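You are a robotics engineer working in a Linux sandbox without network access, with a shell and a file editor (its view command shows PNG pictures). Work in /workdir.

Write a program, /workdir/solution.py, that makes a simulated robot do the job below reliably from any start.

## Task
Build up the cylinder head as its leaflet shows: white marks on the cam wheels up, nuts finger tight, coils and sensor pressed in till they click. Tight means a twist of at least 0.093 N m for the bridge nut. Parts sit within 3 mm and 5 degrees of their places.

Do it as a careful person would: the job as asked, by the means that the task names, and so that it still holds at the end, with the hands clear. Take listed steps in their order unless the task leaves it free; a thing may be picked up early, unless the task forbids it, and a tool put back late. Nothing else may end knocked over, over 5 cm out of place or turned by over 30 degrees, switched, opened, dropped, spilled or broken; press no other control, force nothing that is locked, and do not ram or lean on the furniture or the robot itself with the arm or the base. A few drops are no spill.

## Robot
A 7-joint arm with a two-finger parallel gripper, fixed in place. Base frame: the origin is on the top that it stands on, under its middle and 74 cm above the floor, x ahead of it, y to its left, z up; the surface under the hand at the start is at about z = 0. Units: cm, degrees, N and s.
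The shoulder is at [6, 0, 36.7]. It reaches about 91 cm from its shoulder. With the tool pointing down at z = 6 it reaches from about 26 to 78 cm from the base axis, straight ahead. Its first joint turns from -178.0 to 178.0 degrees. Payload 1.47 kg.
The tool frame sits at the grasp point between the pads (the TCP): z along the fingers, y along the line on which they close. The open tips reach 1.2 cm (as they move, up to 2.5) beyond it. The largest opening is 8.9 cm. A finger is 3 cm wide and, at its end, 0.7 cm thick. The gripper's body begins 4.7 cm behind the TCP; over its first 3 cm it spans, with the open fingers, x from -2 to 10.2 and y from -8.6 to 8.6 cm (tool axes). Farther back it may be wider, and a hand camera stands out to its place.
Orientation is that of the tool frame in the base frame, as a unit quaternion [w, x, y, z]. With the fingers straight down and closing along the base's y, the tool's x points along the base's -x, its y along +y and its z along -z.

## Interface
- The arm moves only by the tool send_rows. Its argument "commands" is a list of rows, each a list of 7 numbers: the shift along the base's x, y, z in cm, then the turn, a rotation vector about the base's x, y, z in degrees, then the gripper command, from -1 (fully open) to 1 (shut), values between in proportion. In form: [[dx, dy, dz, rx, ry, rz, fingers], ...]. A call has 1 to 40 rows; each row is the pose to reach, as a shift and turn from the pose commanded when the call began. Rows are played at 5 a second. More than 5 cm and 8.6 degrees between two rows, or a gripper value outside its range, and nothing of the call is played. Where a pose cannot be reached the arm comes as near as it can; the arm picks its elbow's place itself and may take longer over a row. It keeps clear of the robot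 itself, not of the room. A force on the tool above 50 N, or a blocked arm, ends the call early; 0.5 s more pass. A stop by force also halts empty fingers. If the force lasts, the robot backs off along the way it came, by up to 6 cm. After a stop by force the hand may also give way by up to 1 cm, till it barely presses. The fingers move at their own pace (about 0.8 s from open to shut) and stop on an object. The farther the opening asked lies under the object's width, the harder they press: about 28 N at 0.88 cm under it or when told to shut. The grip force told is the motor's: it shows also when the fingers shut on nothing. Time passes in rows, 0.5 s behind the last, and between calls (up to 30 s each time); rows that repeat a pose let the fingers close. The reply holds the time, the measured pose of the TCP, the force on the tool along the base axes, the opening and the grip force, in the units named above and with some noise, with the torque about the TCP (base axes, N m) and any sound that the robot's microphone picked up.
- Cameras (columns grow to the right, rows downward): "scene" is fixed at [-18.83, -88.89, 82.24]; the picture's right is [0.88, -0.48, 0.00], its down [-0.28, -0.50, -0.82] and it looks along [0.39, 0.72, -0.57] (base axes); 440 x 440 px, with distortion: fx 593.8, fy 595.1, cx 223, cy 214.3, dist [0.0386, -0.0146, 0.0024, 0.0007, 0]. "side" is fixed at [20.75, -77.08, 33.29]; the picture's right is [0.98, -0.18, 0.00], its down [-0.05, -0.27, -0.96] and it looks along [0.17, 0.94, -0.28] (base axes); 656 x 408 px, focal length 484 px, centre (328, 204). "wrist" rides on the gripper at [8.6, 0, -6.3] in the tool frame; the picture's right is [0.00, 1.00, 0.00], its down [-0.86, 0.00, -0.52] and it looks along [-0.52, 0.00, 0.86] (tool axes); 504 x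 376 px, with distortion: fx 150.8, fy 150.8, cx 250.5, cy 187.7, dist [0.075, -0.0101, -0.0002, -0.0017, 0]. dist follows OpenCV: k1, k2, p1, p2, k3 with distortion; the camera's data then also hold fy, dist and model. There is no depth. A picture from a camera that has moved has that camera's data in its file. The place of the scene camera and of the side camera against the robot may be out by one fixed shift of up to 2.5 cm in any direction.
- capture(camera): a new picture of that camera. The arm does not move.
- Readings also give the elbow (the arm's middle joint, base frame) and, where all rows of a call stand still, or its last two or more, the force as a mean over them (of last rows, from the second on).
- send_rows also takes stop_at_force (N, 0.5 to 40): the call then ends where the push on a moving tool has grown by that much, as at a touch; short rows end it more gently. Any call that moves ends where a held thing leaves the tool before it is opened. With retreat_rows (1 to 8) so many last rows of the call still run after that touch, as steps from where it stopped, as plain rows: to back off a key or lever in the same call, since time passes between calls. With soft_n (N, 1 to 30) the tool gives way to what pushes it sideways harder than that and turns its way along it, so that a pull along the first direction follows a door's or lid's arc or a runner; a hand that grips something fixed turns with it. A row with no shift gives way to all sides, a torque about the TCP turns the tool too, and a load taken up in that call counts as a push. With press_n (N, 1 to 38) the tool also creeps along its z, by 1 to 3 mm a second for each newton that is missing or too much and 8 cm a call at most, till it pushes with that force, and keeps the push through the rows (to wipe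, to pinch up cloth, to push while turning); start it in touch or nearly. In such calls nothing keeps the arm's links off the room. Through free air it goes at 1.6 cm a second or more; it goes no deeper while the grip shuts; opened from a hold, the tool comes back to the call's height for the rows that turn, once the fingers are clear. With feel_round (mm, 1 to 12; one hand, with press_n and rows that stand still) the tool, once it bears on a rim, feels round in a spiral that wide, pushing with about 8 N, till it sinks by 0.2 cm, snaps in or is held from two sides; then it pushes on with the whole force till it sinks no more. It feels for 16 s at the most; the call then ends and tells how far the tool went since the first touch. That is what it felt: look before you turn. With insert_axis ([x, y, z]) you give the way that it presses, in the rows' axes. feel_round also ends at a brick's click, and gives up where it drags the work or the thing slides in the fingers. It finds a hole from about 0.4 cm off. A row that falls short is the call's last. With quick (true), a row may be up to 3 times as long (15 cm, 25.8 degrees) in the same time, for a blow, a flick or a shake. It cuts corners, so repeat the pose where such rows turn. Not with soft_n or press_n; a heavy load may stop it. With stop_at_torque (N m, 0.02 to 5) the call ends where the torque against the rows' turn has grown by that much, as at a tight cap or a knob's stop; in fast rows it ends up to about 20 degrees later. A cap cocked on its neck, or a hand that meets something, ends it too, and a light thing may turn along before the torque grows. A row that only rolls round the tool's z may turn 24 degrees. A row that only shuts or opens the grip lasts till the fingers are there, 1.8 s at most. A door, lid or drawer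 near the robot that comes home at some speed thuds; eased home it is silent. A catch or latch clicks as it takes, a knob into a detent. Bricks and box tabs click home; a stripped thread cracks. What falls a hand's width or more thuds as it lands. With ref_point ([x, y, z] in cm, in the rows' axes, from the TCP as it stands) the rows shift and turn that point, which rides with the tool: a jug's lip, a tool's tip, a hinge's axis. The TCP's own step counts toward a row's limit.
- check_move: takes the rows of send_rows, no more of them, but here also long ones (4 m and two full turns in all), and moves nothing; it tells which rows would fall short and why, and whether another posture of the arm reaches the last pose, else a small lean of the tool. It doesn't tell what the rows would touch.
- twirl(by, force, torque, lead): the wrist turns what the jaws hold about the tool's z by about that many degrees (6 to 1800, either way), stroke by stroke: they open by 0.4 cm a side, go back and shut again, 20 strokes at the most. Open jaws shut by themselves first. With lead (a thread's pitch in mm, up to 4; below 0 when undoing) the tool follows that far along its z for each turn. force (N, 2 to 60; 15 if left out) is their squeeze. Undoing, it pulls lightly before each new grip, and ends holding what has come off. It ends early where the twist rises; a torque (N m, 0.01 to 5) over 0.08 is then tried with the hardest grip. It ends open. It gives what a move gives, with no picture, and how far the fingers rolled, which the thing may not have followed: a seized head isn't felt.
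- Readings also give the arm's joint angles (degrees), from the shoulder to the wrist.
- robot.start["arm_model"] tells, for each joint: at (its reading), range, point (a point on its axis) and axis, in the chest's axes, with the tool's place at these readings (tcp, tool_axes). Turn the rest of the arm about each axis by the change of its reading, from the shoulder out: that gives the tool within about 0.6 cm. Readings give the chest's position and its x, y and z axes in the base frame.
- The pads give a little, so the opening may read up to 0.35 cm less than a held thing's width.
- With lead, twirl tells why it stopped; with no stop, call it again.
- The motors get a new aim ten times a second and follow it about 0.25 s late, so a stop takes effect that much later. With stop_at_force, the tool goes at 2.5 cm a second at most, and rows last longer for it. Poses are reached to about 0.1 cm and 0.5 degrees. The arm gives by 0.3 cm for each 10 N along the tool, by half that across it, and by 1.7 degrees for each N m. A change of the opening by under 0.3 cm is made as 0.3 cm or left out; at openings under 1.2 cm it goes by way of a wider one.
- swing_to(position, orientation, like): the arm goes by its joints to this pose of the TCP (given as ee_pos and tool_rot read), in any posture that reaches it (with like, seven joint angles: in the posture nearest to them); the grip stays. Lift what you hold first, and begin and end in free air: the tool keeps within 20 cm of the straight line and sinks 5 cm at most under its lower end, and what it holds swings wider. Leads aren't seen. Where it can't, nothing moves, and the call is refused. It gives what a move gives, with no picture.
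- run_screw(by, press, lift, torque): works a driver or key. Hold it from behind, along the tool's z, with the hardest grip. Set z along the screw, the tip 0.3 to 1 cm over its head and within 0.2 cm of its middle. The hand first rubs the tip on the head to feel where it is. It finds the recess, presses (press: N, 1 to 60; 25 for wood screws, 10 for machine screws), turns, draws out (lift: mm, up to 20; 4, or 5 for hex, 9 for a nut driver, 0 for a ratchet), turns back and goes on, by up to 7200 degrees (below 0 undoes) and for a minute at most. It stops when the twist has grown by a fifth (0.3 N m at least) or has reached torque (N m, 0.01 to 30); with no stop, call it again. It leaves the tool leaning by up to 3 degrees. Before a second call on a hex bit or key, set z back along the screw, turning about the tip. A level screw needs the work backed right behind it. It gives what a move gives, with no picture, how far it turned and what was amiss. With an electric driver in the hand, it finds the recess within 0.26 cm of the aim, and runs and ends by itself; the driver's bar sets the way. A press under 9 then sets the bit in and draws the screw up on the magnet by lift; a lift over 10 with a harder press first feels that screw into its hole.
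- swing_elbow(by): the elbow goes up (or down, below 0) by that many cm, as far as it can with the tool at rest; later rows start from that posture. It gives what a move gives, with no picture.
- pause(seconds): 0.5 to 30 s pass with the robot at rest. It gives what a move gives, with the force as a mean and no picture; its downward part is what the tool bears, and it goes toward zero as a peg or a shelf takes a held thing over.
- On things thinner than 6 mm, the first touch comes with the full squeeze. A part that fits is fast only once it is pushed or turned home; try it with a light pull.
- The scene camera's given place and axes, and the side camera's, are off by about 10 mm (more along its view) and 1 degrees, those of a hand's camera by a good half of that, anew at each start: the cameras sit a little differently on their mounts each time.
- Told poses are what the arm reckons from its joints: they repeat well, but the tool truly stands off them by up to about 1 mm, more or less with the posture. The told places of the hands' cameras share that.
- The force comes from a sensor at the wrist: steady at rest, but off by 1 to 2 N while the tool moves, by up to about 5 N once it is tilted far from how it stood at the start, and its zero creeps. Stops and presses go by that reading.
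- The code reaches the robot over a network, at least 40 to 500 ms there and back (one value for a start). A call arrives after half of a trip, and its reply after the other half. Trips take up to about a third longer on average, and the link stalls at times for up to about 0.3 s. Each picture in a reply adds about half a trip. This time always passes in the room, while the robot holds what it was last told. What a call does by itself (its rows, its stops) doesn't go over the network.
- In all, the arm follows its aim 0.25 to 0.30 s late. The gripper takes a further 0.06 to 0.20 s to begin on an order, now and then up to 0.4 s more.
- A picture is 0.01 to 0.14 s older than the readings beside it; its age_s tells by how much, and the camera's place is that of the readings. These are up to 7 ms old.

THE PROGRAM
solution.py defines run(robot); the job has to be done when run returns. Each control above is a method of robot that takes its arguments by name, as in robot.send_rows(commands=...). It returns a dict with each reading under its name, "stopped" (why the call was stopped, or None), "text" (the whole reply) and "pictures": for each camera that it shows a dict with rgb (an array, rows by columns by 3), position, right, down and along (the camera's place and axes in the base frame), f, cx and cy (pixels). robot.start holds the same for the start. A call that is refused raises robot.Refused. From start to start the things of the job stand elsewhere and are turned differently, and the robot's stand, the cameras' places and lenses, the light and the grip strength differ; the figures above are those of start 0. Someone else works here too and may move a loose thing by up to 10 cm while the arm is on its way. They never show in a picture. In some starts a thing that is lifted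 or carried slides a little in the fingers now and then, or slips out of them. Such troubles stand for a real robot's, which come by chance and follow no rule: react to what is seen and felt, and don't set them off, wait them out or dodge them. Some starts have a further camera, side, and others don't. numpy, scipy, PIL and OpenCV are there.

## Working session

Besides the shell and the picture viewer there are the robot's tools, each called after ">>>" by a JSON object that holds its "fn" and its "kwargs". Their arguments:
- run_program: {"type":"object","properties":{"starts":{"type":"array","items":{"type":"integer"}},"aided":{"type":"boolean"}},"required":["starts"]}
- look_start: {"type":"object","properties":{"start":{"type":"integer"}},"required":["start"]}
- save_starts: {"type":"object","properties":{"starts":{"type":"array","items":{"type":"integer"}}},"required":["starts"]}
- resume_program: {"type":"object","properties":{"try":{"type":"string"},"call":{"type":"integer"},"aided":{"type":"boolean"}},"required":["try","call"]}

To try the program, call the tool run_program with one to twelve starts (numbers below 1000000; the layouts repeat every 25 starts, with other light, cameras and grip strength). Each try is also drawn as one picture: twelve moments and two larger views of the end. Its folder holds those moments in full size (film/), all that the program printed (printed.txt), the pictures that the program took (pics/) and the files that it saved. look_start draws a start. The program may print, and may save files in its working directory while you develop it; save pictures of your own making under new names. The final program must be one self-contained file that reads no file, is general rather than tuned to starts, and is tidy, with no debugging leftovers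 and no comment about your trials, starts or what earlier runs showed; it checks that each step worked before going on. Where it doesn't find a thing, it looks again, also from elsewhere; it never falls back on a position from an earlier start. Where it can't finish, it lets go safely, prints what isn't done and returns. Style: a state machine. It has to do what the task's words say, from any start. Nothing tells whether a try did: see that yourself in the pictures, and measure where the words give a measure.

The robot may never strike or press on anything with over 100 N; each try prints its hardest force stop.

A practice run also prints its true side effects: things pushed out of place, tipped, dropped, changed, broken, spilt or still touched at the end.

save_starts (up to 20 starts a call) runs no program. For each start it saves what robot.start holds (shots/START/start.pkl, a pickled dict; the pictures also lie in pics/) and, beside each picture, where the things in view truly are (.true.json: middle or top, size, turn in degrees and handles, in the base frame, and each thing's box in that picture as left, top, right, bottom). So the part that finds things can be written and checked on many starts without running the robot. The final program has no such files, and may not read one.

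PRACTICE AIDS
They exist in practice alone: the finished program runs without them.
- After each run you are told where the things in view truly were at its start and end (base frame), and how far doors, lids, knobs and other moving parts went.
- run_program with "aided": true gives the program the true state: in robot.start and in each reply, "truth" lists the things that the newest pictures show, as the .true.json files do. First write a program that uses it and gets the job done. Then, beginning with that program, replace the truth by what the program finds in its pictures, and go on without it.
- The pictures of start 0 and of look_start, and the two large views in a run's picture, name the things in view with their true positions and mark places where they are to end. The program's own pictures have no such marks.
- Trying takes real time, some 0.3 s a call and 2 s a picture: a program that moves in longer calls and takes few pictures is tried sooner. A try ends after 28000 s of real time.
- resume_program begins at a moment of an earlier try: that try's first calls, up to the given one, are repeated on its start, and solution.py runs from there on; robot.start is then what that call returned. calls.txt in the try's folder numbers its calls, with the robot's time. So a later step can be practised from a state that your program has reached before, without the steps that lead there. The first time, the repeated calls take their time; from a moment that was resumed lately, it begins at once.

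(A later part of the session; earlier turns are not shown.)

```bash
cd /workdir && cat src/30_things.py; cat dev/vis.py; cat dev/s3.py
```

```text
# ---------------------------------------------------------------------------------------------------------
# The things on the bench
# ---------------------------------------------------------------------------------------------------------

Colour = Enum("Colour", "BENCH PINE GREY DULL DARK WHITE RED BLUE GREEN ORANGE")


@dataclass
class Mark:
    """Points, in a thing's frame, that show a colour in every picture or, if not `present`, never do.

    `share` is the part of them that can be seen at a time.
    """
    colour: Colour
    points: np.ndarray
    present: bool = True
    share: float = 1.0


@dataclass(eq=False)
class Rest:
    """A way to stand or lie, how far height, roll and pitch may differ from it, and how high a holder encloses it."""
    pose: np.ndarray
    slack: tuple = (0.0, 0.0, 0.0)
    enclosed: float = 0.0


@dataclass(eq=False)
class Kind:
    """What a thing is like. `outlines` are the edges that show in pictures, `grain` the size of its marks.

    The first of its `rests` is the way that it is put down on the bench; `upsets` are further ways that it may
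    lie in after a fall. `flanks` are edges that only show then, and `detail` holds those that tell the ways apart.
    """
    name: str
    solids: list
    outlines: list
    marks: list
    grain: float
    rests: tuple = (Rest(np.eye(4)),)
    upsets: tuple = ()
    flanks: tuple = ()
    detail: "Kind" = None

    @cached_property
    def balls(self):
        return balls_of(self.solids)

    @cached_property
    def middle(self):
        ends = np.array([solid.pose[:3, 3] + side * solid.extent for solid in self.solids for side in BOTH])
        return (ends.min(0) + ends.max(0)) / 2

    @cached_property
    def size(self):
        """How far it reaches from its middle."""
        return np.max(length(self.balls[:, :3] - self.middle) + self.balls[:, 3])

    @cached_property
    def is_round(self):
        return all(solid.round and length(solid.pose[:2, 3]) < 1e-6 for solid in self.solids)


@dataclass(eq=False)
class Thing:
    kind: Kind
    pose: np.ndarray
    rest: Rest = None
    score: float = 0.0
    examined: bool = False

    @property
    def solids(self):
        return placed(self.kind.solids, self.pose)

    @property
    def middle(self):
        return apply(self.pose, self.kind.middle)


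BOTH = np.array([-1.0, 1.0])


def frame_points(x, y, z, step):
    """Points on a level rectangle round the z axis."""
    return np.r_[lattice(spread(-x, x, step), BOTH * y, z), lattice(BOTH * x, spread(-y, y, step)[1:-1], z)]


def lying(height, pitch=0.0):
    """The pose of a round part whose z axis lies along the bench, its origin at that height."""
    return shift(0, 0, height) @ turn(Y, 90.0 - pitch)


def flipped(height):
    """The pose of a part of that height that is turned upside down."""
    return shift(0, 0, height) @ turn(X, 180.0)


# The head's frame: origin on the bench under the deck's middle, x toward the sensor's boss, y toward "EX".
BORES = lattice([-6.1, -2.3, 2.3, 6.1], BOTH * 4.2, 7.0)
WELLS = lattice(BOTH * 4.2, 0, 7.0)
STUDS = lattice(BOTH * 9.6, BOTH * 6.63, 12.5)
BOSS = np.array([12.9, 0.0, 8.2])


def head_kind():
    deck = box((-10.55, 10.55), (-7.85, 7.85), (0, 7))
    walls = [box(BOTH + end * 9.57, ys, (7, 9.6)) for end in BOTH for ys in ((-7.75, -5.43), (-3, 3), (5.43, 7.75))]
    saddles = [box(BOTH + end * 9.57, (-7, 7), (7, 8.4)) for end in BOTH]
    studs = [cylinder(0.37, (9.6, z), x, y) for x, y, z in STUDS]
    boss = cylinder(1.6, (4.5, BOSS[2]), BOSS[0])
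    flanks = [box((-11, 11), (-7.85, 7.85), (0, 6.6)), box((-7.5, 7.5), (-9.6, 9.6), (1.5, 5.5))]
    holes = ([circle(1.43, z, x, y) for x, y, z in BORES] + [circle(1.05, z, x, y) for x, y, z in WELLS]
             + [circle(radius, 7, 0, y) for y in BOTH * 6.45 for radius in (1.07, 0.6)]
             + [circle(radius, BOSS[2], BOSS[0]) for radius in (1.6, 0.93)])
    marks = [Mark(Colour.GREY, np.r_[lattice(0, 0, 4), frame_points(9.3, 6.5, 4, 5)]),
             Mark(Colour.GREY, np.r_[frame_points(12.5, 10.5, 7, 6), frame_points(6, 4, 12, 6)], False),
             Mark(Colour.GREY, np.r_[frame_points(9.6, 7, 6.5, 4), lattice(BOTH * 9.6, [-6.6, 0, 6.6], 9)]),
             Mark(Colour.GREY, lattice([12.3, 13.5], BOTH * 0.6, 7.5))]
    return Kind("cylinder head", [deck, *walls, *saddles, *studs, boss, *flanks], walls + studs + holes, marks, 1.5)


def leaflet_kind():
    """Its frame: origin at the middle of its foot, x toward the reader."""
    lean = shift(z=0.6) @ turn(Y, -30.0)
    sheet = box((0, 0), BOTH * 21.05, (0, 30.05)).at(lean)
    marks = [Mark(Colour.WHITE, apply(lean, lattice(0, [0, -18, -9, 9, 18], [2, 14, 27]))),
             Mark(Colour.BENCH, np.r_[lattice(2.5, spread(-20, 20, 5)), lattice([-2, -6], BOTH * 24)]),
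             Mark(Colour.WHITE, apply(lean, lattice(0, spread(-19.5, 19.5, 5), 1.2)))]
    solids = [box((-2, 0), BOTH * 21.05, (0, 30.05)).at(lean), box((-20, 0), BOTH * 21, (0, 0.6)),
              box((-20, -5), BOTH * 21, (0, 9)), box((-20, -10.5), BOTH * 21, (9, 18))]
    return Kind("leaflet", solids, [sheet], marks, 2.0)


def slab_kind(name, x, y, z):
    slab = box((-x, x), (-y, y), (0, z))
    marks = [Mark(Colour.PINE, np.r_[lattice(0, 0, z / 2), frame_points(x - 0.9, y - 0.9, z - 0.3, 4)]),
             Mark(Colour.PINE, lattice(spread(-x, x, 4), BOTH * (y + 1.5), z), False),
             Mark(Colour.PINE, lattice(BOTH * (x + 1.5), spread(-y, y, 3), z), False)]
    return Kind(name, [slab], [slab], marks, 1.2)


def rack_kind():
    spine = box((-9.5, 9.5), (-2.05, 2.05), (0, 0.8))
    bars = [box(BOTH * 0.8 + end * 9.57, ys, (0, z)) for end in BOTH
            for ys, z in (((-7, 7), 2.7), ((-7, -5.9), 4), ((-3.3, 3.3), 4), ((5.9, 7), 4))]
    outlines = [spine] + [box(BOTH * 0.8 + end * 9.57, (-7, 7), (0, 4)) for end in BOTH]
    marks = [Mark(Colour.PINE, lattice([0, -6, -3, 3, 6], [0, -1.2, 1.2], 0.6)),
             Mark(Colour.PINE, lattice(BOTH * 9.57, [-6.4, -2.2, 0, 2.2, 6.4], 3.2)),
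             Mark(Colour.PINE, np.r_[lattice(spread(-6, 6, 3), BOTH * 3.5, 0.8), frame_points(12, 9, 3, 6)], False)]
    return Kind("camshaft rack", [spine, *bars], outlines, marks, 1.0)


def tappet_kind():
    body = cylinder(1.4, (0, 2.6))
    marks = [Mark(Colour.GREY, np.r_[lattice(0, 0, 2.6), ring(0.95, 2.6, 6)]), Mark(Colour.GREY, ring(2.1, 2.6), False)]
    rests, upsets = [Rest(shift()), Rest(shift(z=1.0), enclosed=1.5)], [Rest(lying(1.4)), Rest(flipped(2.6))]
    rims = [circle(1.39, 2.67), circle(1.15, 2.67), circle(1.36, 0.05), circle(1.17, 0)]
    return Kind("tappet", [body], rims, marks, 0.5, rests, upsets, [cylinder(1.4, (0.1, 2.5))])


def camshaft_kind(name, colour):
    """Its frame: x along the shaft from the wheel to the tail, z toward the white mark."""
    lobes = [-4.0, -0.25, 4.4, 8.25]
    faces = (-12.05, -11.05)
    wheel, bolt, white_mark = rod(3.1, faces), rod(0.85, (-12.7, -12)), box((-12.17, -10.93), BOTH * 0.34, (1.9, 3.33))
    holes = [rod(0.42, (x, x), 0, -1.93).at(turn(X, angle)) for x in faces for angle in np.arange(0.0, 360, 72)]
    detail = Kind("cam wheel", [rod(2.95, faces), white_mark, bolt], [white_mark, *holes],
                  [Mark(Colour.GREY, lattice([-12.15, -10.95], 0, [2.3, 2.7, 3.1]), share=0.6)], 0.4)
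    shaft = ([rod(1.6, BOTH * 0.15 + x) for x in (-8.9, -6.1)] + [rod(1.5, BOTH * 0.65 + x) for x in lobes]
             + [rod(1.18, (-8.9, -6.1)), rod(1.18, (10.55, 12.7)), rod(1.02, (-11.1, 10.6))])
    noses = [rod(0.85, BOTH * 0.65 + x, 1.35 * side) for x, side in zip(lobes, (1, 1, -1, -1))]
    marks = [Mark(colour, apply(shift(-11.55) @ turn(Y, 90.0), np.roll(ring(2.3, 0, 10), -2, 0))),
             Mark(Colour.GREY, lattice(spread(-8, 12, 2))),
             Mark(Colour.GREY, np.r_[lattice([-2.1, 2.1, 6.3, 11], BOTH * 2.2), lattice(14.2, [-1, 0, 1])], False)]
    rests = [Rest(shift(z=2.3) @ turn(Y, 4.5), (0.3, 10, 2)), Rest(shift(z=4.0), (0.3, 10, 2)),
             Rest(shift(z=4.2) @ turn(Y, -5.0), (1.5, 10, 7))]
    upsets = [Rest(rests[0].pose @ turn(X, roll), (0.4, 15, 3)) for roll in np.arange(30.0, 360, 30)]
    return Kind(name, [wheel, *shaft, *noses], [wheel, white_mark, *shaft, *noses], marks, 0.8, rests, upsets, detail=detail)


def bridge_kind():
    parts = [box((-5.55, 5.55), (-0.98, 0.98), (0, 2.15))] + [cylinder(1.03, (0, 2.15), end * 6.63) for end in BOTH]
    holes = [circle(0.43, 2.15, end * 6.63) for end in BOTH]
    marks = [Mark(Colour.GREY, lattice([0, -1.8, 1.8, -3.6, 3.6, -5.4, 5.4], 0, 1.8)),
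             Mark(Colour.GREY, lattice(spread(-6, 6, 3), BOTH * 2.2, 2.1), False),
             Mark(Colour.GREY, lattice(BOTH * 7.1, BOTH * 0.4, 1.9)),
             Mark(Colour.GREY, lattice(BOTH * 8.8, [-1, 0, 1], 2.1), False)]
    chord = box(BOTH * 0.3, (0, 0), (1.18, 1.18))
    arches = [chord.at(shift(x, y) @ turn(Y, angle)) for x, y, angle in zip(*product(BOTH * 4.2, BOTH * 0.98, spread(-68, 68, 28)))]
    upsets = [Rest(shift(z=0.98) @ turn(X, 90.0)), Rest(flipped(2.15))]
    return Kind("bridge", parts, parts + holes, marks, 0.8, upsets=upsets, detail=Kind("arches", parts, arches, [], 0.6))


def nut_kind():
    parts = [cylinder(0.83, (0, 0.25)), cylinder(0.69, (0.25, 1.35))]
    marks = [Mark(Colour.DARK, np.r_[lattice(0, 0, 0.65), ring(0.35, 0.65, 4)]), Mark(Colour.DARK, ring(1.6, 0.9), False),
             Mark(Colour.GREY, ring(1.8, 0.9), False)]
    upsets = [Rest(lying(0.82, -7.0), (0.05, 0, 4)), Rest(flipped(1.35))]
    return Kind("nut", parts, [*parts, circle(0.4, 1.35), circle(0.4, 0)], marks, 0.4, upsets=upsets)


def coil_kind():
    """Its frame, like the sensor's: origin at the tip, z along the body."""
    parts = [cylinder(1.0, (0, 2.6)), cylinder(1.0, (2.6, 9.75)), cylinder(1.43, (9.75, 12.45)), cylinder(0.8, (12.45, 13.6)),
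             cylinder(1.5, (10.1, 10.78))]
    marks = [Mark(Colour.DULL, lattice(0, 0, [11.7, 0.7, 1.3, 1.9]), share=0.8),
             Mark(Colour.ORANGE, ring(1.45, 10.45, 12), share=0.25),
             Mark(Colour.GREY, lattice(0, 0, [*spread(3.5, 9, 1.2), 11.7, 12.9]), share=0.55),
             Mark(Colour.GREY, lattice(0, BOTH * 2.1, [1, 4, 7]), False)]
    rests = [Rest(lying(0.95, 3.3), (0.5, 0, 6)), Rest(shift()), Rest(shift(z=1.0), (0.6, 1, 1), 3.6)]
    return Kind("coil", parts, parts, marks, 0.7, rests)


def sensor_kind():
    parts = [cylinder(0.8, (0, 2.4)), cylinder(1.3, (2.4, 4.3)), cylinder(0.8, (4.3, 5.5)), cylinder(0.85, (1.53, 1.88))]
    marks = [Mark(Colour.GREEN, np.r_[lattice(0, 0, [3.4, 4.8]), ring(0.7, 3.4, 4)]),
             Mark(Colour.GREY, lattice(0, 0, [0.4, 0.8])),
             Mark(Colour.GREEN, np.r_[lattice(0, 0, [0.3, 6.6]), lattice(0, BOTH * 2.1, 3.4)], False)]
    rests = [Rest(lying(1.3), (0.2, 0, 8)), Rest(lying(2.6), (0.5, 0, 12)), Rest(shift()), Rest(shift(z=1.2), (0.3, 1, 1), 3.6)]
    return Kind("sensor", parts, parts, marks, 0.5, rests)


HEAD, LEAFLET, RACK = head_kind(), leaflet_kind(), rack_kind()
TRAY, BOARD = slab_kind("tappet tray", 12.0, 5.8, 1.5), slab_kind("coil board", 10.5, 3.4, 3.6)
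INLET_CAM, EXHAUST_CAM = camshaft_kind("inlet camshaft", Colour.BLUE), camshaft_kind("exhaust camshaft", Colour.RED)
CAMS = INLET_CAM, EXHAUST_CAM
TAPPET, BRIDGE, NUT, COIL, SENSOR = tappet_kind(), bridge_kind(), nut_kind(), coil_kind(), sensor_kind()

# How many there are of each loose thing, in the order of looking for them, and the score from which a find counts.
STOCK = {TRAY: (1, 0.5), BOARD: (1, 0.5), RACK: (1, 0.45), INLET_CAM: (1, 0.45), EXHAUST_CAM: (1, 0.45), COIL: (2, 0.5),
         SENSOR: (1, 0.47), BRIDGE: (2, 0.62), TAPPET: (8, 0.52), NUT: (4, 0.66)}


@dataclass(eq=False)
class Seat:
    """A part's place in the head's frame.

    The part can first touch the head `entry` above that pose, and is let go when it is at most `release` above it.
    """
    kind: Kind
    pose: np.ndarray
    entry: float
    release: float = 0.0

    @property
    def clicks(self):
        return self.kind in (COIL, SENSOR)


SEATS = ([Seat(TAPPET, shift(x, y, 5.4), 1.6, 0.6) for x, y, _ in BORES]
         + [Seat(INLET_CAM, shift(-2.07, -4.2, 9.6), 1.8), Seat(EXHAUST_CAM, shift(-2.07, 4.2, 9.6), 1.8)]
         + [Seat(BRIDGE, shift(x, 0, 9.6) @ turn(Z, 90.0), 2.9) for x in BOTH * 9.6]
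         + [Seat(NUT, shift(x, y, 11.7), 0.8, 0.8) for x, y, _ in STUDS[[0, 3, 1, 2]]]
         + [Seat(COIL, shift(x, y, 2.7), 4.3, 0.3) for x, y, _ in WELLS] + [Seat(SENSOR, shift(BOSS[0], 0, 5.8), 2.4, 0.5)])
import sys,pickle,time,json,glob
sys.path.insert(0,'/workdir'); sys.path.insert(0,'/workdir/dev')
from core import *
import core
from geo import sheet, pk
np.set_printoptions(linewidth=200,suppress=True,precision=2)
core.log=lambda *a:None; core.log_tilt=lambda *a:''
def draw(view,things,scale=2,crop=None,colour=(255,0,0),blockers=(),size=None):
    pts=[]
    for t in things:
        sh=t.kind; eye=apply(inverse(t.pose),view.eye)
        P=np.concatenate([s.edges(eye,0.55*sh.grain)[0] for s in sh.outlines]); P=P[~hidden(eye,P,[s.grown(-.02) for s in sh.solids])]
        P=apply(t.pose,P); P=P[view.sees(P,blockers)]; pts.append(view.pixels(view.local(P)))
    uv=np.concatenate(pts) if pts else np.zeros((0,2)); im=view.rgb; o=np.zeros(2)
    if crop is not None and len(uv):
        mid=(uv.min(0)+uv.max(0))/2; h=int(max(np.ptp(uv,axis=0).max()/2+crop,16)); o=np.round(mid-h).astype(int)
        im=cv2.copyMakeBorder(im,400,400,400,400,0)[o[1]+400:o[1]+400+2*h,o[0]+400:o[0]+400+2*h]
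        if size: scale=size/(2*h)
    elif crop is not None: return np.zeros((size or 50,size or 50,3),np.uint8)
    im=np.ascontiguousarray(cv2.resize(im,None,fx=scale,fy=scale,interpolation=cv2.INTER_CUBIC))
    for p in (uv-o+.5)*scale-.5: cv2.circle(im,(int(round(p[0]*4)),int(round(p[1]*4))),4,colour,-1,cv2.LINE_AA,2)
    return im
def truth(s):
    T={}
    for f in sorted(glob.glob(f'/workdir/shots/{s%25}/pics/*.true.json')):
        for t in json.load(open(f))['things']: T[(t['name'],tuple(t['centre']))]=t
    return list(T.values())

def survey(s):
    f=glob.glob(f'/workdir/runs/0*_start{s}/survey.pkl')[0]; cam=Camera(CAMERA_MOUNT)
    st=pickle.load(open(f'/workdir/shots/{s}/start.pkl','rb'))
    w,x,y,z=st['tool_rot']; T=shift(*st['ee_pos']); T[:3,:3]=Rotation.from_quat([x,y,z,w]).as_matrix()
    cam.mount=inverse(T)@camera_pose(st['pictures']['wrist'])
    V=[View(p,cam,8.9) for p in pickle.load(open(f,'rb'))]; cam.balance(V); return V
PAL=np.array([(90,50,20),(255,220,0),(130,130,130),(-50,-50,0),(-80,-80,60),(125,125,125),(255,0,0),(0,200,255),(0,255,0),(255,120,255)])/255
def false(v): return np.clip(np.einsum('chw,ck->hwk',np.array([v.colours[c] for c in Colour],float),PAL),0,255).astype(np.uint8)
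KINDS={k.name:k for k in (HEAD,LEAFLET,RACK,TRAY,BOARD,INLET_CAM,EXHAUST_CAM,TAPPET,BRIDGE,NUT,COIL,SENSOR)}
def load(s):
    V=survey2(s) if glob.glob(f'/workdir/runs/0*_start{s}/survey2.pkl') else survey(s); T,c,a=pickle.load(open(f'/workdir/dev/inv{s}.pkl','rb')); V[0].camera.correction=c
    return V,[Thing(KINDS[n],p,KINDS[n].rests[r],sc) for n,p,sc,r in T],Area(a)
def mosaic(V,things,area=None,res=.18,z=1.5,marks=(),lim=None):
    lo,hi=(area.hull.min_bound-3,area.hull.max_bound+3) if lim is None else map(np.array,lim)
    xs=np.arange(hi[0],lo[0],-res); ys=np.arange(hi[1],lo[1],-res); P=lattice(xs,ys,z)
    best=np.zeros(len(P)); im=np.zeros((len(P),3)); big=STAND[:1]+STAND[3:]+[t.solids[0] for t in things if t.kind is LEAFLET]
    for v in V:
        d=P-v.eye; w=(-d[:,2]/length(d))**2/length(d); uv=v.pixels(v.local(P)); ok=v.inside(uv); c,r=(uv*ok[:,None]).astype(int).T
        w=w*ok*(length(d)<v.depths(v.hand+big)[r//2,c//2]); m=w>best; best[m]=w[m]
        g=110/np.median(v.rgb[...,1][v.colours[Colour.BENCH]>200]) if (v.colours[Colour.BENCH]>200).any() else 1
        im[m]=sample(v.rgb,uv[m])*g
    im=np.ascontiguousarray(np.clip(im,0,255).reshape(len(xs),len(ys),3).astype(np.uint8))
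    px=lambda p:np.stack([(hi[1]-p[...,1])/res,(hi[0]-p[...,0])/res],-1).astype(np.int32)
    if area is not None: cv2.polylines(im,[px(area.hull.points[area.hull.vertices])],True,(0,255,0),1)
    for t in things:
        B=t.kind.balls; pts=(apply(t.pose,B[:,:3])[:,None]+ring(1,0,12)*(B[:,3,None,None]+.3)).reshape(-1,3)
        cv2.polylines(im,[cv2.convexHull(px(pts))],True,(0,255,255),1); cv2.putText(im,f'{t.kind.name[0]}{t.score*100:.0f}',tuple(px(t.middle)+[8,0]),0,.36,(255,255,0),1)
    for m in marks: cv2.drawMarker(im,tuple(px(np.array(m))),(255,0,0),1,7,1)
    return im
def views_from(D):
    cam=Camera(D['mount']); V=[]
    for d in D['views']:
        p=dict(rgb=d['rgb'],position=d['told'][:3,3],right=d['told'][:3,0],down=d['told'][:3,1],along=d['told'][:3,2],f=d['focal'][0],fy=d['focal'][1],cx=d['centre'][0],cy=d['centre'][1],dist=d['lens'])
        V.append(View(p,cam,d.get('gap',8.9)))
    cam.balance(V[:8]); return V
def survey2(s): return views_from(pickle.load(open(sorted(glob.glob(f'/workdir/runs/0*_start{s}/survey2.pkl'))[-1],'rb')))
def head_truth(s):
    h=[t for t in truth(s) if t['name']=='cylinder head'][0]; return shift(*h['centre'][:2],0)@turn(Z,h['yaw'])@shift(-1.7)
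def restore(D):
    f=lambda n,p,sc,r:Thing(KINDS[n],p,KINDS[n].rests[r] if isinstance(r,int) else Rest(*r),sc); S=D['scene']; area=Area(S['area']); area.inset=1.0
    sc=Scene(f(*S['head']),f(*S['leaflet']),area); sc.loose=[f(*t) for t in S['loose']]; sc.fitted={SEATS[k]:f(*t) for k,t in S['fitted'].items()}
    return sc,Camera(D['mount'],D['correction'],D['gains'])
def unpack(d,cam):
    p=dict(rgb=d['rgb'],position=d['told'][:3,3],right=d['told'][:3,0],down=d['told'][:3,1],along=d['told'][:3,2],f=d['focal'][0],fy=d['focal'][1],cx=d['centre'][0],cy=d['centre'][1],dist=d['lens'])
    return View(p,cam,d.get('gap',8.9))
def captures(run): return [int(l.split()[0]) for l in open(f'/workdir/runs/{run}/calls.txt') if l.split()[-1]=='capture']
def pic(run,n,cam,gap=8.9):
    from PIL import Image
    fs=sorted(glob.glob(f'/workdir/runs/{run}/pics/*_wrist.json'),key=lambda f:int(f.split('/')[-1].split('_')[0]))[1:]
    f=fs[captures(run).index(n)][:-5]
    p=json.load(open(f+'.json')); p['rgb']=np.array(Image.open(f+'.png').convert('RGB')); return View(p,cam,gap)
def kth(run,k,cam,gap=8.9):
    from PIL import Image
    fs=sorted(glob.glob(f'/workdir/runs/{run}/pics/*_wrist.json'),key=lambda f:int(f.split('/')[-1].split('_')[0]))[1:]
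    f=fs[k][:-5]; p=json.load(open(f+'.json')); p['rgb']=np.array(Image.open(f+'.png').convert('RGB')); return View(p,cam,gap)
# regression of find_missing on logged surveys
from q1 import *
part=int(sys.argv[1]); kinds=(SENSOR,COIL)
dirs=sorted(glob.glob('../runs/03[2356]_start*'))[part::2]
for d in dirs:
    f=sorted(glob.glob(d+'/views*.pkl'),key=lambda p:int(p.split('views')[-1][:-4]))
    if not f or int(f[0].split('views')[-1][:-4])>130: continue
    D,sc,V,_=loadD(f[0]); old=[t for t in sc.loose if t.kind in kinds]
    sc.loose=[t for t in sc.loose if t.kind in (TRAY,BOARD,RACK,*CAMS)]
    keep=dict(STOCK); [STOCK.pop(k) for k in (BRIDGE,TAPPET,NUT)]
    new=sc.find_missing(V,sc.area); STOCK.clear(); STOCK.update(keep); out=[]
    for t in new:
        o=min([o for o in old if o.kind is t.kind],key=lambda o:length(o.middle-t.middle),default=None)
        dist,ang=(length(o.middle-t.middle),angle_between(o.pose[:3,2],t.pose[:3,2])) if o else (99,0)
        out.append(f'{t.kind.name[0]}{t.score:.2f}/{o.score if o else 0:.2f}'+(f' !!d{dist:.1f} a{ang:.0f}' if dist>.6 or ang>12 else ''))
    print(d[-12:],len(old),len(new),*out,flush=True)
```

```bash
cd /workdir && sed -n 95,221p src/10_geometry.py; grep -n "STAND\b.*=\|BENCH =" -A4 src/20_robot.py src/60_paths.py src/30_things.py | head -30
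```

```text
        """Half the size of the box along the frame's axes that holds it."""
        return np.abs(self.pose[:3, :3]) @ self.half

    def at(self, pose):
        return Solid(pose @ self.pose, self.half, self.round)

    def grown(self, margin):
        return Solid(self.pose, self.half + margin, self.round)

    def local(self, points):
        return (points - self.pose[:3, 3]) @ self.pose[:3, :3]

    def distance(self, points):
        """Signed distance of the points from the surface."""
        local = np.abs(self.local(points))
        if self.round:
            over = [np.hypot(local[..., 0], local[..., 1]) - self.half[0], local[..., 2] - self.half[2]]
        else:
            over = [local[..., k] - self.half[k] for k in range(3)]
        return np.sqrt(sum(np.maximum(o, 0) ** 2 for o in over)) + np.minimum(np.maximum.reduce(over), 0)

    def entry(self, eye, rays):
        """How many of its own lengths each ray from the eye goes till it meets the solid; infinite if it misses."""
        start, way = self.local(eye), rays @ self.pose[:3, :3] + 1e-9
        near, far = -(np.copysign(self.half, way) + start) / way, (np.copysign(self.half, way) - start) / way
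        enter, leave = np.maximum.reduce(near.T), np.minimum.reduce(far.T)
        if self.round:
            a, b = way[:, 0] ** 2 + way[:, 1] ** 2, way[:, :2] @ start[:2]
            root = np.sqrt(np.maximum(b * b - a * (start[:2] @ start[:2] - self.half[0] ** 2), 0))
            enter, leave = np.maximum(enter, (-b - root) / a), np.minimum(leave, (-b + root) / a)
        return np.where((enter < leave) & (leave > 0), enter, np.inf)

    def edges(self, eye, step):
        """Points on the edges, and on a cylinder's outline as the eye sees it, and the edges' directions there."""
        def inner(half):
            return spread(-half, half, step / 2 if half < step else step)[1:-1]

        if self.round:
            radius, eye = self.half[0], self.local(eye)
            count = max(16, int(2 * np.pi * radius / step))
            rim, rim_z = product(np.arange(count) * 2 * np.pi / count, np.unique([-self.half[2], self.half[2]]))
            opening = np.arccos(min(radius / length(eye[:2] + 1e-9), 1.0))
            side, side_z = product(np.arctan2(eye[1], eye[0]) + np.array([-opening, opening]), inner(self.half[2]))
            angle = np.r_[rim, side]
            points = np.stack([radius * np.cos(angle), radius * np.sin(angle), np.r_[rim_z, side_z]], -1)
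            ways = np.r_[np.cross(Z, points[:len(rim)]) / radius, np.tile(Z, (len(side), 1))]
        else:
            lines = [np.stack(product(*[inner(h) if k == axis else np.unique([-h, h]) for k, h in enumerate(self.half)]), -1)
                     for axis in range(3)]
            points, ways = np.concatenate(lines), np.repeat(np.eye(3), [len(line) for line in lines], 0)
        return apply(self.pose, points), ways @ self.pose[:3, :3].T

    def balls(self, largest=1.5):
        """Rows of (x, y, z, radius): balls that line the solid from within."""
        radius = min(self.half.min(), largest)
        inner = self.half - radius
        if self.round:
            count = max(4, int(np.ceil(2 * np.pi * inner[0] / (1.2 * radius)))) if inner[0] > 0.01 else 1
            angle, z = product(np.arange(count) * 2 * np.pi / count, spread(-inner[2], inner[2], 1.2 * radius))
            centres = np.stack([inner[0] * np.cos(angle), inner[0] * np.sin(angle), z], -1)
        else:
            centres = np.stack(product(*[spread(-h, h, 1.4 * radius) for h in inner]), -1)
            centres = centres[(np.abs(centres) > inner - 1e-6).any(-1)]
        return np.c_[apply(self.pose, centres), np.full(len(centres), radius)]


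def box(xs, ys, zs):
    spans = np.array([xs, ys, zs], float)
    return Solid(shift(*spans.mean(1)), np.abs(spans[:, 1] - spans[:, 0]) / 2)


def cylinder(radius, zs, x=0.0, y=0.0):
    return Solid(shift(x, y, np.mean(zs)), np.array([radius, radius, abs(zs[1] - zs[0]) / 2]), True)


def circle(radius, z, x=0.0, y=0.0):
    return cylinder(radius, (z, z), x, y)


def rod(radius, xs, y=0.0, z=0.0):
    return cylinder(radius, xs).at(shift(0, y, z) @ turn(Y, 90.0))


def lattice(xs=0.0, ys=0.0, zs=0.0):
    return np.stack(product(xs, ys, zs), -1).astype(float)


def ring(radius, z, count=8):
    return apply(turn(Z, np.arange(count) * 360.0 / count), [radius, 0, z])


def placed(solids, pose):
    return [solid.at(pose) for solid in solids]


def hidden(eye, points, solids):
    """Which of the points lie behind a solid, as the eye sees them."""
    covered = np.zeros(len(points), bool)
    if len(points) and solids:
        rays = points - eye
        middles, sizes = np.array([s.pose[:3, 3] for s in solids]) - eye, length(np.array([s.half for s in solids]))
        nearest = np.clip(middles @ rays.T / np.sum(rays ** 2, 1), 0, 1)[..., None] * rays
        for k in np.flatnonzero(length(nearest - middles[:, None]).min(1) < sizes):
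            covered |= solids[k].entry(eye, rays) < 1
    return covered


def balls_of(solids):
    return np.concatenate([solid.balls() for solid in solids])


def clearance(centres, radii, solids, enough=6.0):
    """For each set of balls (last but one axis), the least gap to the solids; gaps over `enough` are cut off."""
    flat = centres.reshape(-1, 3)
    radii = np.broadcast_to(radii, centres.shape[:-1]).ravel()
    gaps = np.full(len(flat), float(enough))
    reach = enough + radii.max(initial=0.0)
    low, high = flat.min(0, initial=np.inf) - reach, flat.max(0, initial=-np.inf) + reach
    for solid in solids:
        middle, extent = solid.pose[:3, 3], solid.extent
        if (middle + extent < low).any() or (middle - extent > high).any():
            continue
        near = np.flatnonzero(np.abs(flat[:, 2] - middle[2]) < extent[2] + reach)
        for axis in (0, 1):
            near = near[np.abs(flat[near, axis] - middle[axis]) < extent[axis] + reach]
        gaps[near] = np.minimum(gaps[near], solid.distance(flat[near]) - radii[near])
    return gaps.reshape(centres.shape[:-1]).min(-1, initial=enough)
src/20_robot.py:23:BENCH = layer(0.0)
src/20_robot.py:24:STAND = [box((-13.6, 13.6), (-13.1, 22.1), (7, 10)), cylinder(11.2, (0, 7)), cylinder(3.2, (10, 150), -10, 17),
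src/20_robot.py-25-         cylinder(7.0, (10, 27), 6), cylinder(6.4, (27, 42), 6)]
src/20_robot.py-26-
src/20_robot.py-27-# Balls (x, y, z, radius) on the links, by the number of the joint that carries them.
src/20_robot.py-28-LINK_BALLS = {
```

```bash
cd /workdir && cat dev/log.py; cat dev/q1.py; cat dev/pc.py; cat build.sh
```

```text
import pickle, time, os, copy
def fmt(a):
    if isinstance(a,np.ndarray): return '['+' '.join(f'{x:.2f}' if abs(x)<20 else f'{x:.1f}' for x in a.ravel())+']'
    return f'{a:.2f}' if isinstance(a,(float,np.floating)) else str(a)
import builtins, resource
def log(*a):
    with open('log.txt','a') as f: builtins.print(*map(fmt,a),file=f)
def print(*a): log('!',*a); builtins.print(*a,flush=True)
def log_tail(job): return ' '.join(l for l in job.arm.robot.last['text'].split('\n') if 'rolled' in l)[:150]
def log_truth(job,thing):
    T=[t for t in job.arm.robot.truth if thing.kind.name.split()[-1] in t['name'] and 'board' not in t['name'] and 'rack' not in t['name'] and 'tray' not in t['name'] and not (thing.kind is BRIDGE and 'nut' in t['name']) and not('camshaft' in t['name'] and thing.kind.name!=t['name'])]
    if not T: return ''
    mid=thing.middle if thing.kind is not HEAD else apply(thing.pose,[1.7,0,6.25])
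    t=min(T,key=lambda t:length(t['centre']-mid)); return 'T'+fmt(t['centre']-mid)+f"t{t.get('tilt')}"
def log_tilt(thing):
    T=[t for t in Counting.me.truth if t['name']==thing.kind.name]; return f"tilt{T[0].get('tilt')}" if T else ''
def log_views(job,tag,views): pickle.dump(snapshot(job,views=[pack(v) for v in views],seat=SEATS.index(job.seat),truth=job.arm.robot.truth),open(f'{tag}{job.arm.robot.n}.pkl','wb'))
def log_examined(job,thing,seen,views):
    log('  examined',seen.kind.name,len(views),'tilt',angle_between(seen.pose[:3,2],Z),'score',seen.score,seen.middle,log_truth(job,seen))
    pickle.dump(snapshot(job,views=[pack(v) for v in views],far=[pack(v) for v in job.quest.views[:8]],kind=thing.kind.name,pose=thing.pose,seen=seen.pose),open(f'exam{job.arm.robot.n}.pkl','wb'))
class Counting:
    def __init__(s,robot): Counting.me=s; s.r=robot; s.n=0; s.t=0; s.pics=0; s.Refused=robot.Refused; s.start=robot.start; s.last=robot.start; s.truth=[]; s.truths={}
    def __getattr__(s,name):
        def f(**kw):
            try: r=getattr(s.r,name)(**kw)
            except s.Refused as e: log('    refused',name,str(e)[:170]); raise
            s.n+=1; s.t=r.get('time_s',s.t)
            if 'ee_pos' in r: s.last=r
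            if name=='capture' and r.get('truth'):
                s.truth=r['truth']; s.truth=s.truth['things'] if isinstance(s.truth,dict) and 'things' in s.truth else s.truth
                with open('truth.pkl','ab') as g: pickle.dump((s.n,s.truth),g)
            if 'heard' in r.get('text',''): log('   ',[l for l in r['text'].split('\n') if 'heard' in l],name,s.n)
            if re.search('left the|limit|block',r.get('stopped') or '') or r.get('stopped') and not kw.get('stop_at_force') and not kw.get('feel_round') and name!='twirl': log('    stopped',name,s.n,r['stopped'][:150],np.array(r.get('ee_pos')),r.get('finger_gap'))
            if name=='check_move' and r.get('would fall short'): log('    check_move:',r['text'][:260].replace('\n',' '))
            return r
        return f
def pack(v): return dict(rgb=v.rgb,told=v.told,focal=v.focal,centre=v.centre,lens=v.lens,gap=v.gap)
_init=View.__init__
def _view(s,picture,camera,gap): _init(s,picture,camera,gap); s.gap=gap
View.__init__=_view
def things_of(sc): 
    f=lambda t:(t.kind.name,t.pose,t.score,(t.rest.pose,t.rest.slack,t.rest.enclosed) if t.rest else 0)
    return dict(head=f(sc.head),leaflet=f(sc.leaflet),loose=[f(t) for t in sc.loose],fitted={SEATS.index(s):f(t) for s,t in sc.fitted.items()},area=sc.area.hull.points[sc.area.hull.vertices])
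def snapshot(job,**more):
    c=job.arm.camera; return dict(scene=things_of(job.scene),mount=c.mount,correction=c.correction,gains=c.gains,opening=job.arm.opening,**more)
def log_state(job,state):
    r=job.arm.robot; log(f'{state.name} #{r.n} t{r.t:.0f} cpu{time.process_time():.0f} m{resource.getrusage(0).ru_maxrss//1024}')
    if state is State.CHOOSE: pickle.dump(snapshot(job,quest=job.quest and (job.quest.kind.name,job.quest.spot,job.quest.rounds)),open(f'state{r.n}.pkl','wb'))
def log_scene(job,views):
    sc=job.scene; log('  scene',len(views),' '.join(f"{k.name[:3]}:{min([t.score for t in sc.parts(k)]+[1]):.2f}"+(f'(-{sc.missing(k)})' if sc.missing(k) else '') for k in STOCK))
    pickle.dump(snapshot(job,views=[pack(v) for v in views]),open(f'views{job.arm.robot.n}.pkl','wb'))
def log_plan(job):
    p=job.plan; lean=lambda T:round(angle_between(T[:3,2],-Z))
    if isinstance(p,Push): log('  plan push',p.thing.kind.name,p.thing.middle,p.contact,p.stroke,lean(p.visit.tool),p.visit.tool[2,3],'top'*int(p.by_top)); return
    log('  plan',SEATS.index(job.seat),p.thing.kind.name,p.thing.middle,f'STAGE t{angle_between(p.stage.pose[:3,2],Z):.0f} h{p.stage.height}' if p.stage else '',p.cost,'w',p.grip.width,'lean',lean(p.start.way(p.grip).tool),lean(p.end.way(p.grip).tool))
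def log_hand(job,view,tag):
    kind=job.plan.thing.kind; frame=view.tool@shift(z=1.5); out=[]; prior=view.tool@inverse(job.grip.tool)
    out=[fit_edges(Thing(kind,prior),[view],[0.05,0.05,0,0,0,0],frame)]
    if tag=='now':
        p=seen_in_fingers(Thing(kind,prior),view).pose
        if not np.allclose(p,prior): out+=['SLID',apply(p,kind.middle)-apply(prior,kind.middle),turn_between(prior,p)]
    log('  hand',tag,job.arm.robot.n,*out,job.arm.gap,log_truth(job,Thing(kind,prior)))
    pickle.dump(snapshot(job,kind=kind.name,grip=job.grip.tool,width=job.grip.width,gap=job.arm.gap),open(f'hand{job.arm.robot.n}.pkl','wb'))
ALL={k.name:k for k in (HEAD,LEAFLET,*STOCK)}
def restore(D):
    f=lambda n,p,sc,r:Thing(ALL[n],p,ALL[n].rests[r] if isinstance(r,int) else Rest(*r),sc); S=D['scene']; area=Area(S['area']); area.inset=1.0
    sc=Scene(f(*S['head']),f(*S['leaflet']),area); sc.loose=[f(*t) for t in S['loose']]; sc.fitted={SEATS[k]:f(*t) for k,t in S['fitted'].items()}
    return sc,Camera(D['mount'],D['correction'],D['gains'])
RESUME=None
def run(robot):
    robot=Counting(robot)
    if RESUME is None: return guarded(Job(robot),State.SURVEY)
    D=pickle.load(open(RESUME,'rb')); robot.n=int(RESUME.split('state')[-1][:-4])
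    robot.start=dict(robot.r.pause(seconds=.5)); robot.start['pictures']=robot.r.capture(camera='wrist')['pictures']; robot.n+=2
    job=Job(robot); job.scene,job.arm.camera=restore(D); job.arm.opening=D['opening']; q=D.get('quest'); job.quest=Quest(ALL[q[0]],q[1]) if q else None
    guarded(job,State.CHOOSE)
def guarded(job,state):
    try: job.run(state)
    except Exception:
        import traceback; log(traceback.format_exc()); raise
from vis import *
def loadD(f):
    D=pickle.load(open(f,'rb')); sc,cam=restore(D); V=[]
    for key in ('views','far'):
        L=[]
        for d in D.get(key,[]):
            p=dict(rgb=d['rgb'],position=d['told'][:3,3],right=d['told'][:3,0],down=d['told'][:3,1],along=d['told'][:3,2],f=d['focal'][0],fy=d['focal'][1],cx=d['centre'][0],cy=d['centre'][1],dist=d['lens'])
            L.append(View(p,cam,d.get('gap',8.9)))
        V.append(L)
    return D,sc,V[0],V[1]
if __name__=='__main__':
    ims=[]
    for f in sys.argv[1:]:
        D,sc,V,far=loadD(f); t=Thing(KINDS[D['kind']],D['seen'])
        print(f,t.middle,Evidence(V,STAND+sc.solids()).agreement(t.kind.marks,t.pose[None]),sc.leaflet.pose[:3,3],heading(sc.leaflet.pose[:3,0]))
        ims+=[cv2.resize(draw(v,[t],1),(420,313)) for v in V[:3]]
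    ims+=[np.zeros_like(ims[0])]*(-len(ims)%3)
    cv2.imwrite('/workdir/v/q1.png',np.vstack([np.hstack(ims[i:i+3]) for i in range(0,len(ims),3)])[...,::-1])
import json,glob,re,numpy as np,sys
d='/workdir/runs/'+sys.argv[1]+'/'; lo,hi=int(sys.argv[2]),int(sys.argv[3])
L=[l.split() for l in open(d+'calls.txt').read().splitlines()]
fs=sorted(glob.glob(d+'pics/*_wrist.json'),key=lambda f:int(re.findall(r'(\d+)_wrist',f)[0]))
fs=[f for f in fs if int(re.findall(r'(\d+)_wrist',f)[0])>0]
caps=[i for i,l in enumerate(L) if l[3]=='capture']
print(len(fs),len(caps)); prev=0
for f,i in zip(fs,caps):
    n=int(re.findall(r'(\d+)_wrist',f)[0])
    if lo<=n<=hi:
        j=json.load(open(f)); print(' '.join(l[3][:2]+f"{float(l[1])-float(L[k+prev-1][1]):.1f}" for k,l in enumerate(L[prev:i]))); print('  pic',n,'call',L[i][0],L[i][1],np.round(j['position'],1),np.round(j['along'],2))
    prev=i+1
#!/bin/bash
# build.sh [extra dev file]  -> solution.py
cd /workdir; cat src/*.py > core.py; cat core.py $@ > solution.py; python3 -m py_compile solution.py && wc -l solution.py
```

```bash
cd /workdir && cat src/40_view.py | sed -n 1,125p; python3 dev/pc.py 043_start206 0 60 | grep pic | head -40
```

```text
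# ---------------------------------------------------------------------------------------------------------
# Pictures of the wrist camera
# ---------------------------------------------------------------------------------------------------------

BENCH_COLOUR = np.array([1.27, 1.0, 0.79])


@dataclass
class Camera:
    """The wrist camera's told place on the tool, what that is off by, and the gains that take out its colour cast."""
    mount: np.ndarray
    correction: np.ndarray = field(default_factory=shift)
    gains: np.ndarray = field(default_factory=lambda: np.ones(3))

    def balance(self, views):
        colours = np.concatenate([view.rgb[:210:2, 100:400:2].reshape(-1, 3) for view in views]).astype(float)
        self.gains = np.ones(3)
        for _ in range(2):
            red, _, blue = (colours * self.gains).T
            bench = np.median(colours[(red - blue) / (red + blue + 10) > 0.15], 0)
            self.gains = BENCH_COLOUR * bench[1] / bench


def camera_pose(picture):
    pose = shift(*picture["position"])
    pose[:3, :3] = Rotation.from_matrix(np.array([picture[axis] for axis in ("right", "down", "along")]).T).as_matrix()
    return pose


def sample(image, pixels):
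    flat = pixels.reshape(-1, 2).astype(np.float32)
    rows = np.resize(flat, (len(flat) // 1024 + 1, 1024, 2))
    values = cv2.remap(image, rows, None, cv2.INTER_LINEAR, borderMode=cv2.BORDER_REPLICATE)
    return values.reshape(-1, *image.shape[2:])[:len(flat)].reshape(pixels.shape[:-1] + image.shape[2:])


def ramp(values, low, high):
    return np.clip((values - low) / (high - low), 0, 1)


def colour_maps(rgb, gains):
    """For each Colour, how surely each pixel shows it (0 to 255)."""
    red, green, blue = np.moveaxis(np.minimum(rgb * gains, 255 * gains.min()).astype(np.float32), -1, 0)
    red = np.where(rgb[..., 0] > 248, np.maximum(red, 1.75 * green - 0.75 * blue), red)
    warmth, redness = (red - blue) / (red + blue + 16), (red - green) / (red + green + 16)
    greenness, yellowness = (green - np.maximum(red, blue)) / (green + 16), (green - blue) / (red + 16)
    wooden = ramp(warmth, 0.07, 0.13) * ramp(warmth, 0.5, 0.4)
    pine_hue = ramp(cv2.blur(red - green, (3, 3)) / cv2.blur(red - blue, (3, 3)).clip(1), 0.52, 0.47)
    bare = wooden * (1 - pine_hue)
    level = np.median(green[bare > 0.7]) if (bare > 0.7).sum() > 2000 else 100.0
    nearby = (cv2.blur(bare * green, (31, 31)) + 0.03 * level) / (cv2.blur(bare, (31, 31)) + 0.03)
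    pine = wooden * pine_hue * ramp(green / level, 0.6, 0.9)
    grey = ramp(warmth, 0.12, 0.06) * ramp(warmth, -0.3, -0.2) * ramp(greenness, 0.2, 0.1)
    maps = {Colour.BENCH: wooden - pine, Colour.PINE: pine, Colour.GREY: grey,
            Colour.DARK: ramp(red / nearby, 0.85, 0.55),
            Colour.DULL: grey * ramp(green / nearby, 1.15, 0.8),
            Colour.WHITE: grey * ramp(green / level, 1.1, 1.45),
            Colour.RED: ramp(redness, 0.25, 0.38) * ramp(yellowness, 0.2, 0.12),
            Colour.BLUE: ramp(warmth, -0.15, -0.28), Colour.GREEN: ramp(greenness, 0.08, 0.18),
            Colour.ORANGE: ramp(warmth, 0.26, 0.36) * ramp(redness, 0.13, 0.18) * ramp(red / nearby, 0.6, 0.9)}
    return {colour: (255 * shown).astype(np.uint8) for colour, shown in maps.items()}


@lru_cache(maxsize=None)
def pixel_rays(size, focal, centre, lens):
    """Unit rays, in the camera's frame, through every second pixel."""
    rows, columns = product(np.arange(0.5, size[0], 2), np.arange(0.5, size[1], 2))
    matrix = np.array([[focal[0], 0, centre[0]], [0, focal[1], centre[1]], [0, 0, 1]])
    flat = cv2.undistortPoints(np.stack([columns, rows], -1)[:, None], matrix, np.array(lens))[:, 0]
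    return unit(np.c_[flat, np.ones(len(flat))])


class View:
    """One picture, with the place that it was taken from and the hand that shows in it."""

    def __init__(self, picture, camera, gap):
        self.camera, self.rgb, self.told = camera, np.asarray(picture["rgb"]), camera_pose(picture)
        self.focal = np.array([picture["f"], picture.get("fy", picture["f"])])
        self.centre = np.array([picture["cx"], picture["cy"]])
        self.lens = np.array(picture.get("dist", np.zeros(5)), float)
        self.tool = self.told @ inverse(camera.mount)
        self.hand = placed(finger_solids(round(gap, 1)) + PALM[:1], self.tool)

    @property
    def pose(self):
        return self.told @ self.camera.correction

    @property
    def eye(self):
        return self.pose[:3, 3]

    def local(self, points):
        return (points - self.eye) @ self.pose[:3, :3]

    def pixels(self, local):
        """Where points of the camera's frame show; those out of its sight land far outside the picture."""
        x, y = np.moveaxis(local[..., :2] / np.maximum(local[..., 2:], 1e-3), -1, 0)
        k1, k2, p1, p2, k3 = self.lens
        square = np.minimum(x * x + y * y, 4.5)
        radial = 1 + square * (k1 + square * (k2 + square * k3))
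        bent = [x * radial + 2 * p1 * x * y + p2 * (square + 2 * x * x), y * radial + 2 * p2 * x * y + p1 * (square + 2 * y * y)]
        return np.where(square[..., None] < 4.5, np.stack(bent, -1) * self.focal + self.centre, -99.0)

    def inside(self, pixels, border=2):
        return ((pixels >= border) & (pixels < np.array(self.rgb.shape[1::-1]) - 1 - border)).all(-1)

    def sees(self, points, solids=()):
        return self.inside(self.pixels(self.local(points))) & ~hidden(self.eye, points, [*self.hand, *solids])

    @cached_property
    def colours(self):
        return colour_maps(self.rgb, self.camera.gains)

    def depths(self, solids):
        """For every second pixel, how far away the nearest of the solids is."""
        rays = pixel_rays(*(tuple(v) for v in (self.rgb.shape[:2], self.focal, self.centre, self.lens))) @ self.pose[:3, :3].T
        depths = np.full(len(rays), np.inf)
        for solid in solids:
            way = solid.pose[:3, 3] - self.eye
            beside = way @ way - solid.half @ solid.half
            near = np.flatnonzero(rays @ way > np.sqrt(beside)) if beside > 0 else slice(None)
            depths[near] = np.minimum(depths[near], solid.entry(self.eye, rays[near]))
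        return depths.reshape((self.rgb.shape[0] + 1) // 2, -1).astype(np.float32)
  pic 6 call 5 8.9 [25.5 39.3 40.3] [-0.5   0.13 -0.85]
  pic 9 call 8 12.2 [42.4 24.4 40.3] [-0.36  0.36 -0.86]
  pic 13 call 11 14.6 [49.7  2.9 40.2] [-0.13  0.5  -0.86]
  pic 16 call 14 17.9 [ 45.4 -19.4  40.2] [ 0.13  0.5  -0.85]
  pic 20 call 17 20.6 [ 30.4 -36.4  40.3] [ 0.36  0.37 -0.86]
  pic 23 call 20 23.9 [  8.8 -43.8  40.2] [ 0.5   0.14 -0.86]
  pic 27 call 23 26.5 [-13.5 -39.3  40.3] [ 0.5  -0.13 -0.86]
  pic 35 call 29 36.5 [ 3.3 43.7 40.3] [-0.5  -0.14 -0.86]
  pic 40 call 33 43.2 [32.1 16.1 24.7] [-0.52 -0.   -0.85]
  pic 43 call 36 46.9 [22.5  6.4 24.8] [-0.    0.52 -0.86]
  pic 47 call 39 49.8 [26.8  3.2 30.2] [-0.37  0.37 -0.86]
  pic 50 call 42 53.4 [26.7 16.8 30.2] [-0.36 -0.37 -0.86]
  pic 54 call 45 56.7 [34.5 13.6 24.7] [-0.   -0.52 -0.86]
  pic 57 call 48 59.5 [30.2 16.8 30.2] [ 0.37 -0.37 -0.86]
```

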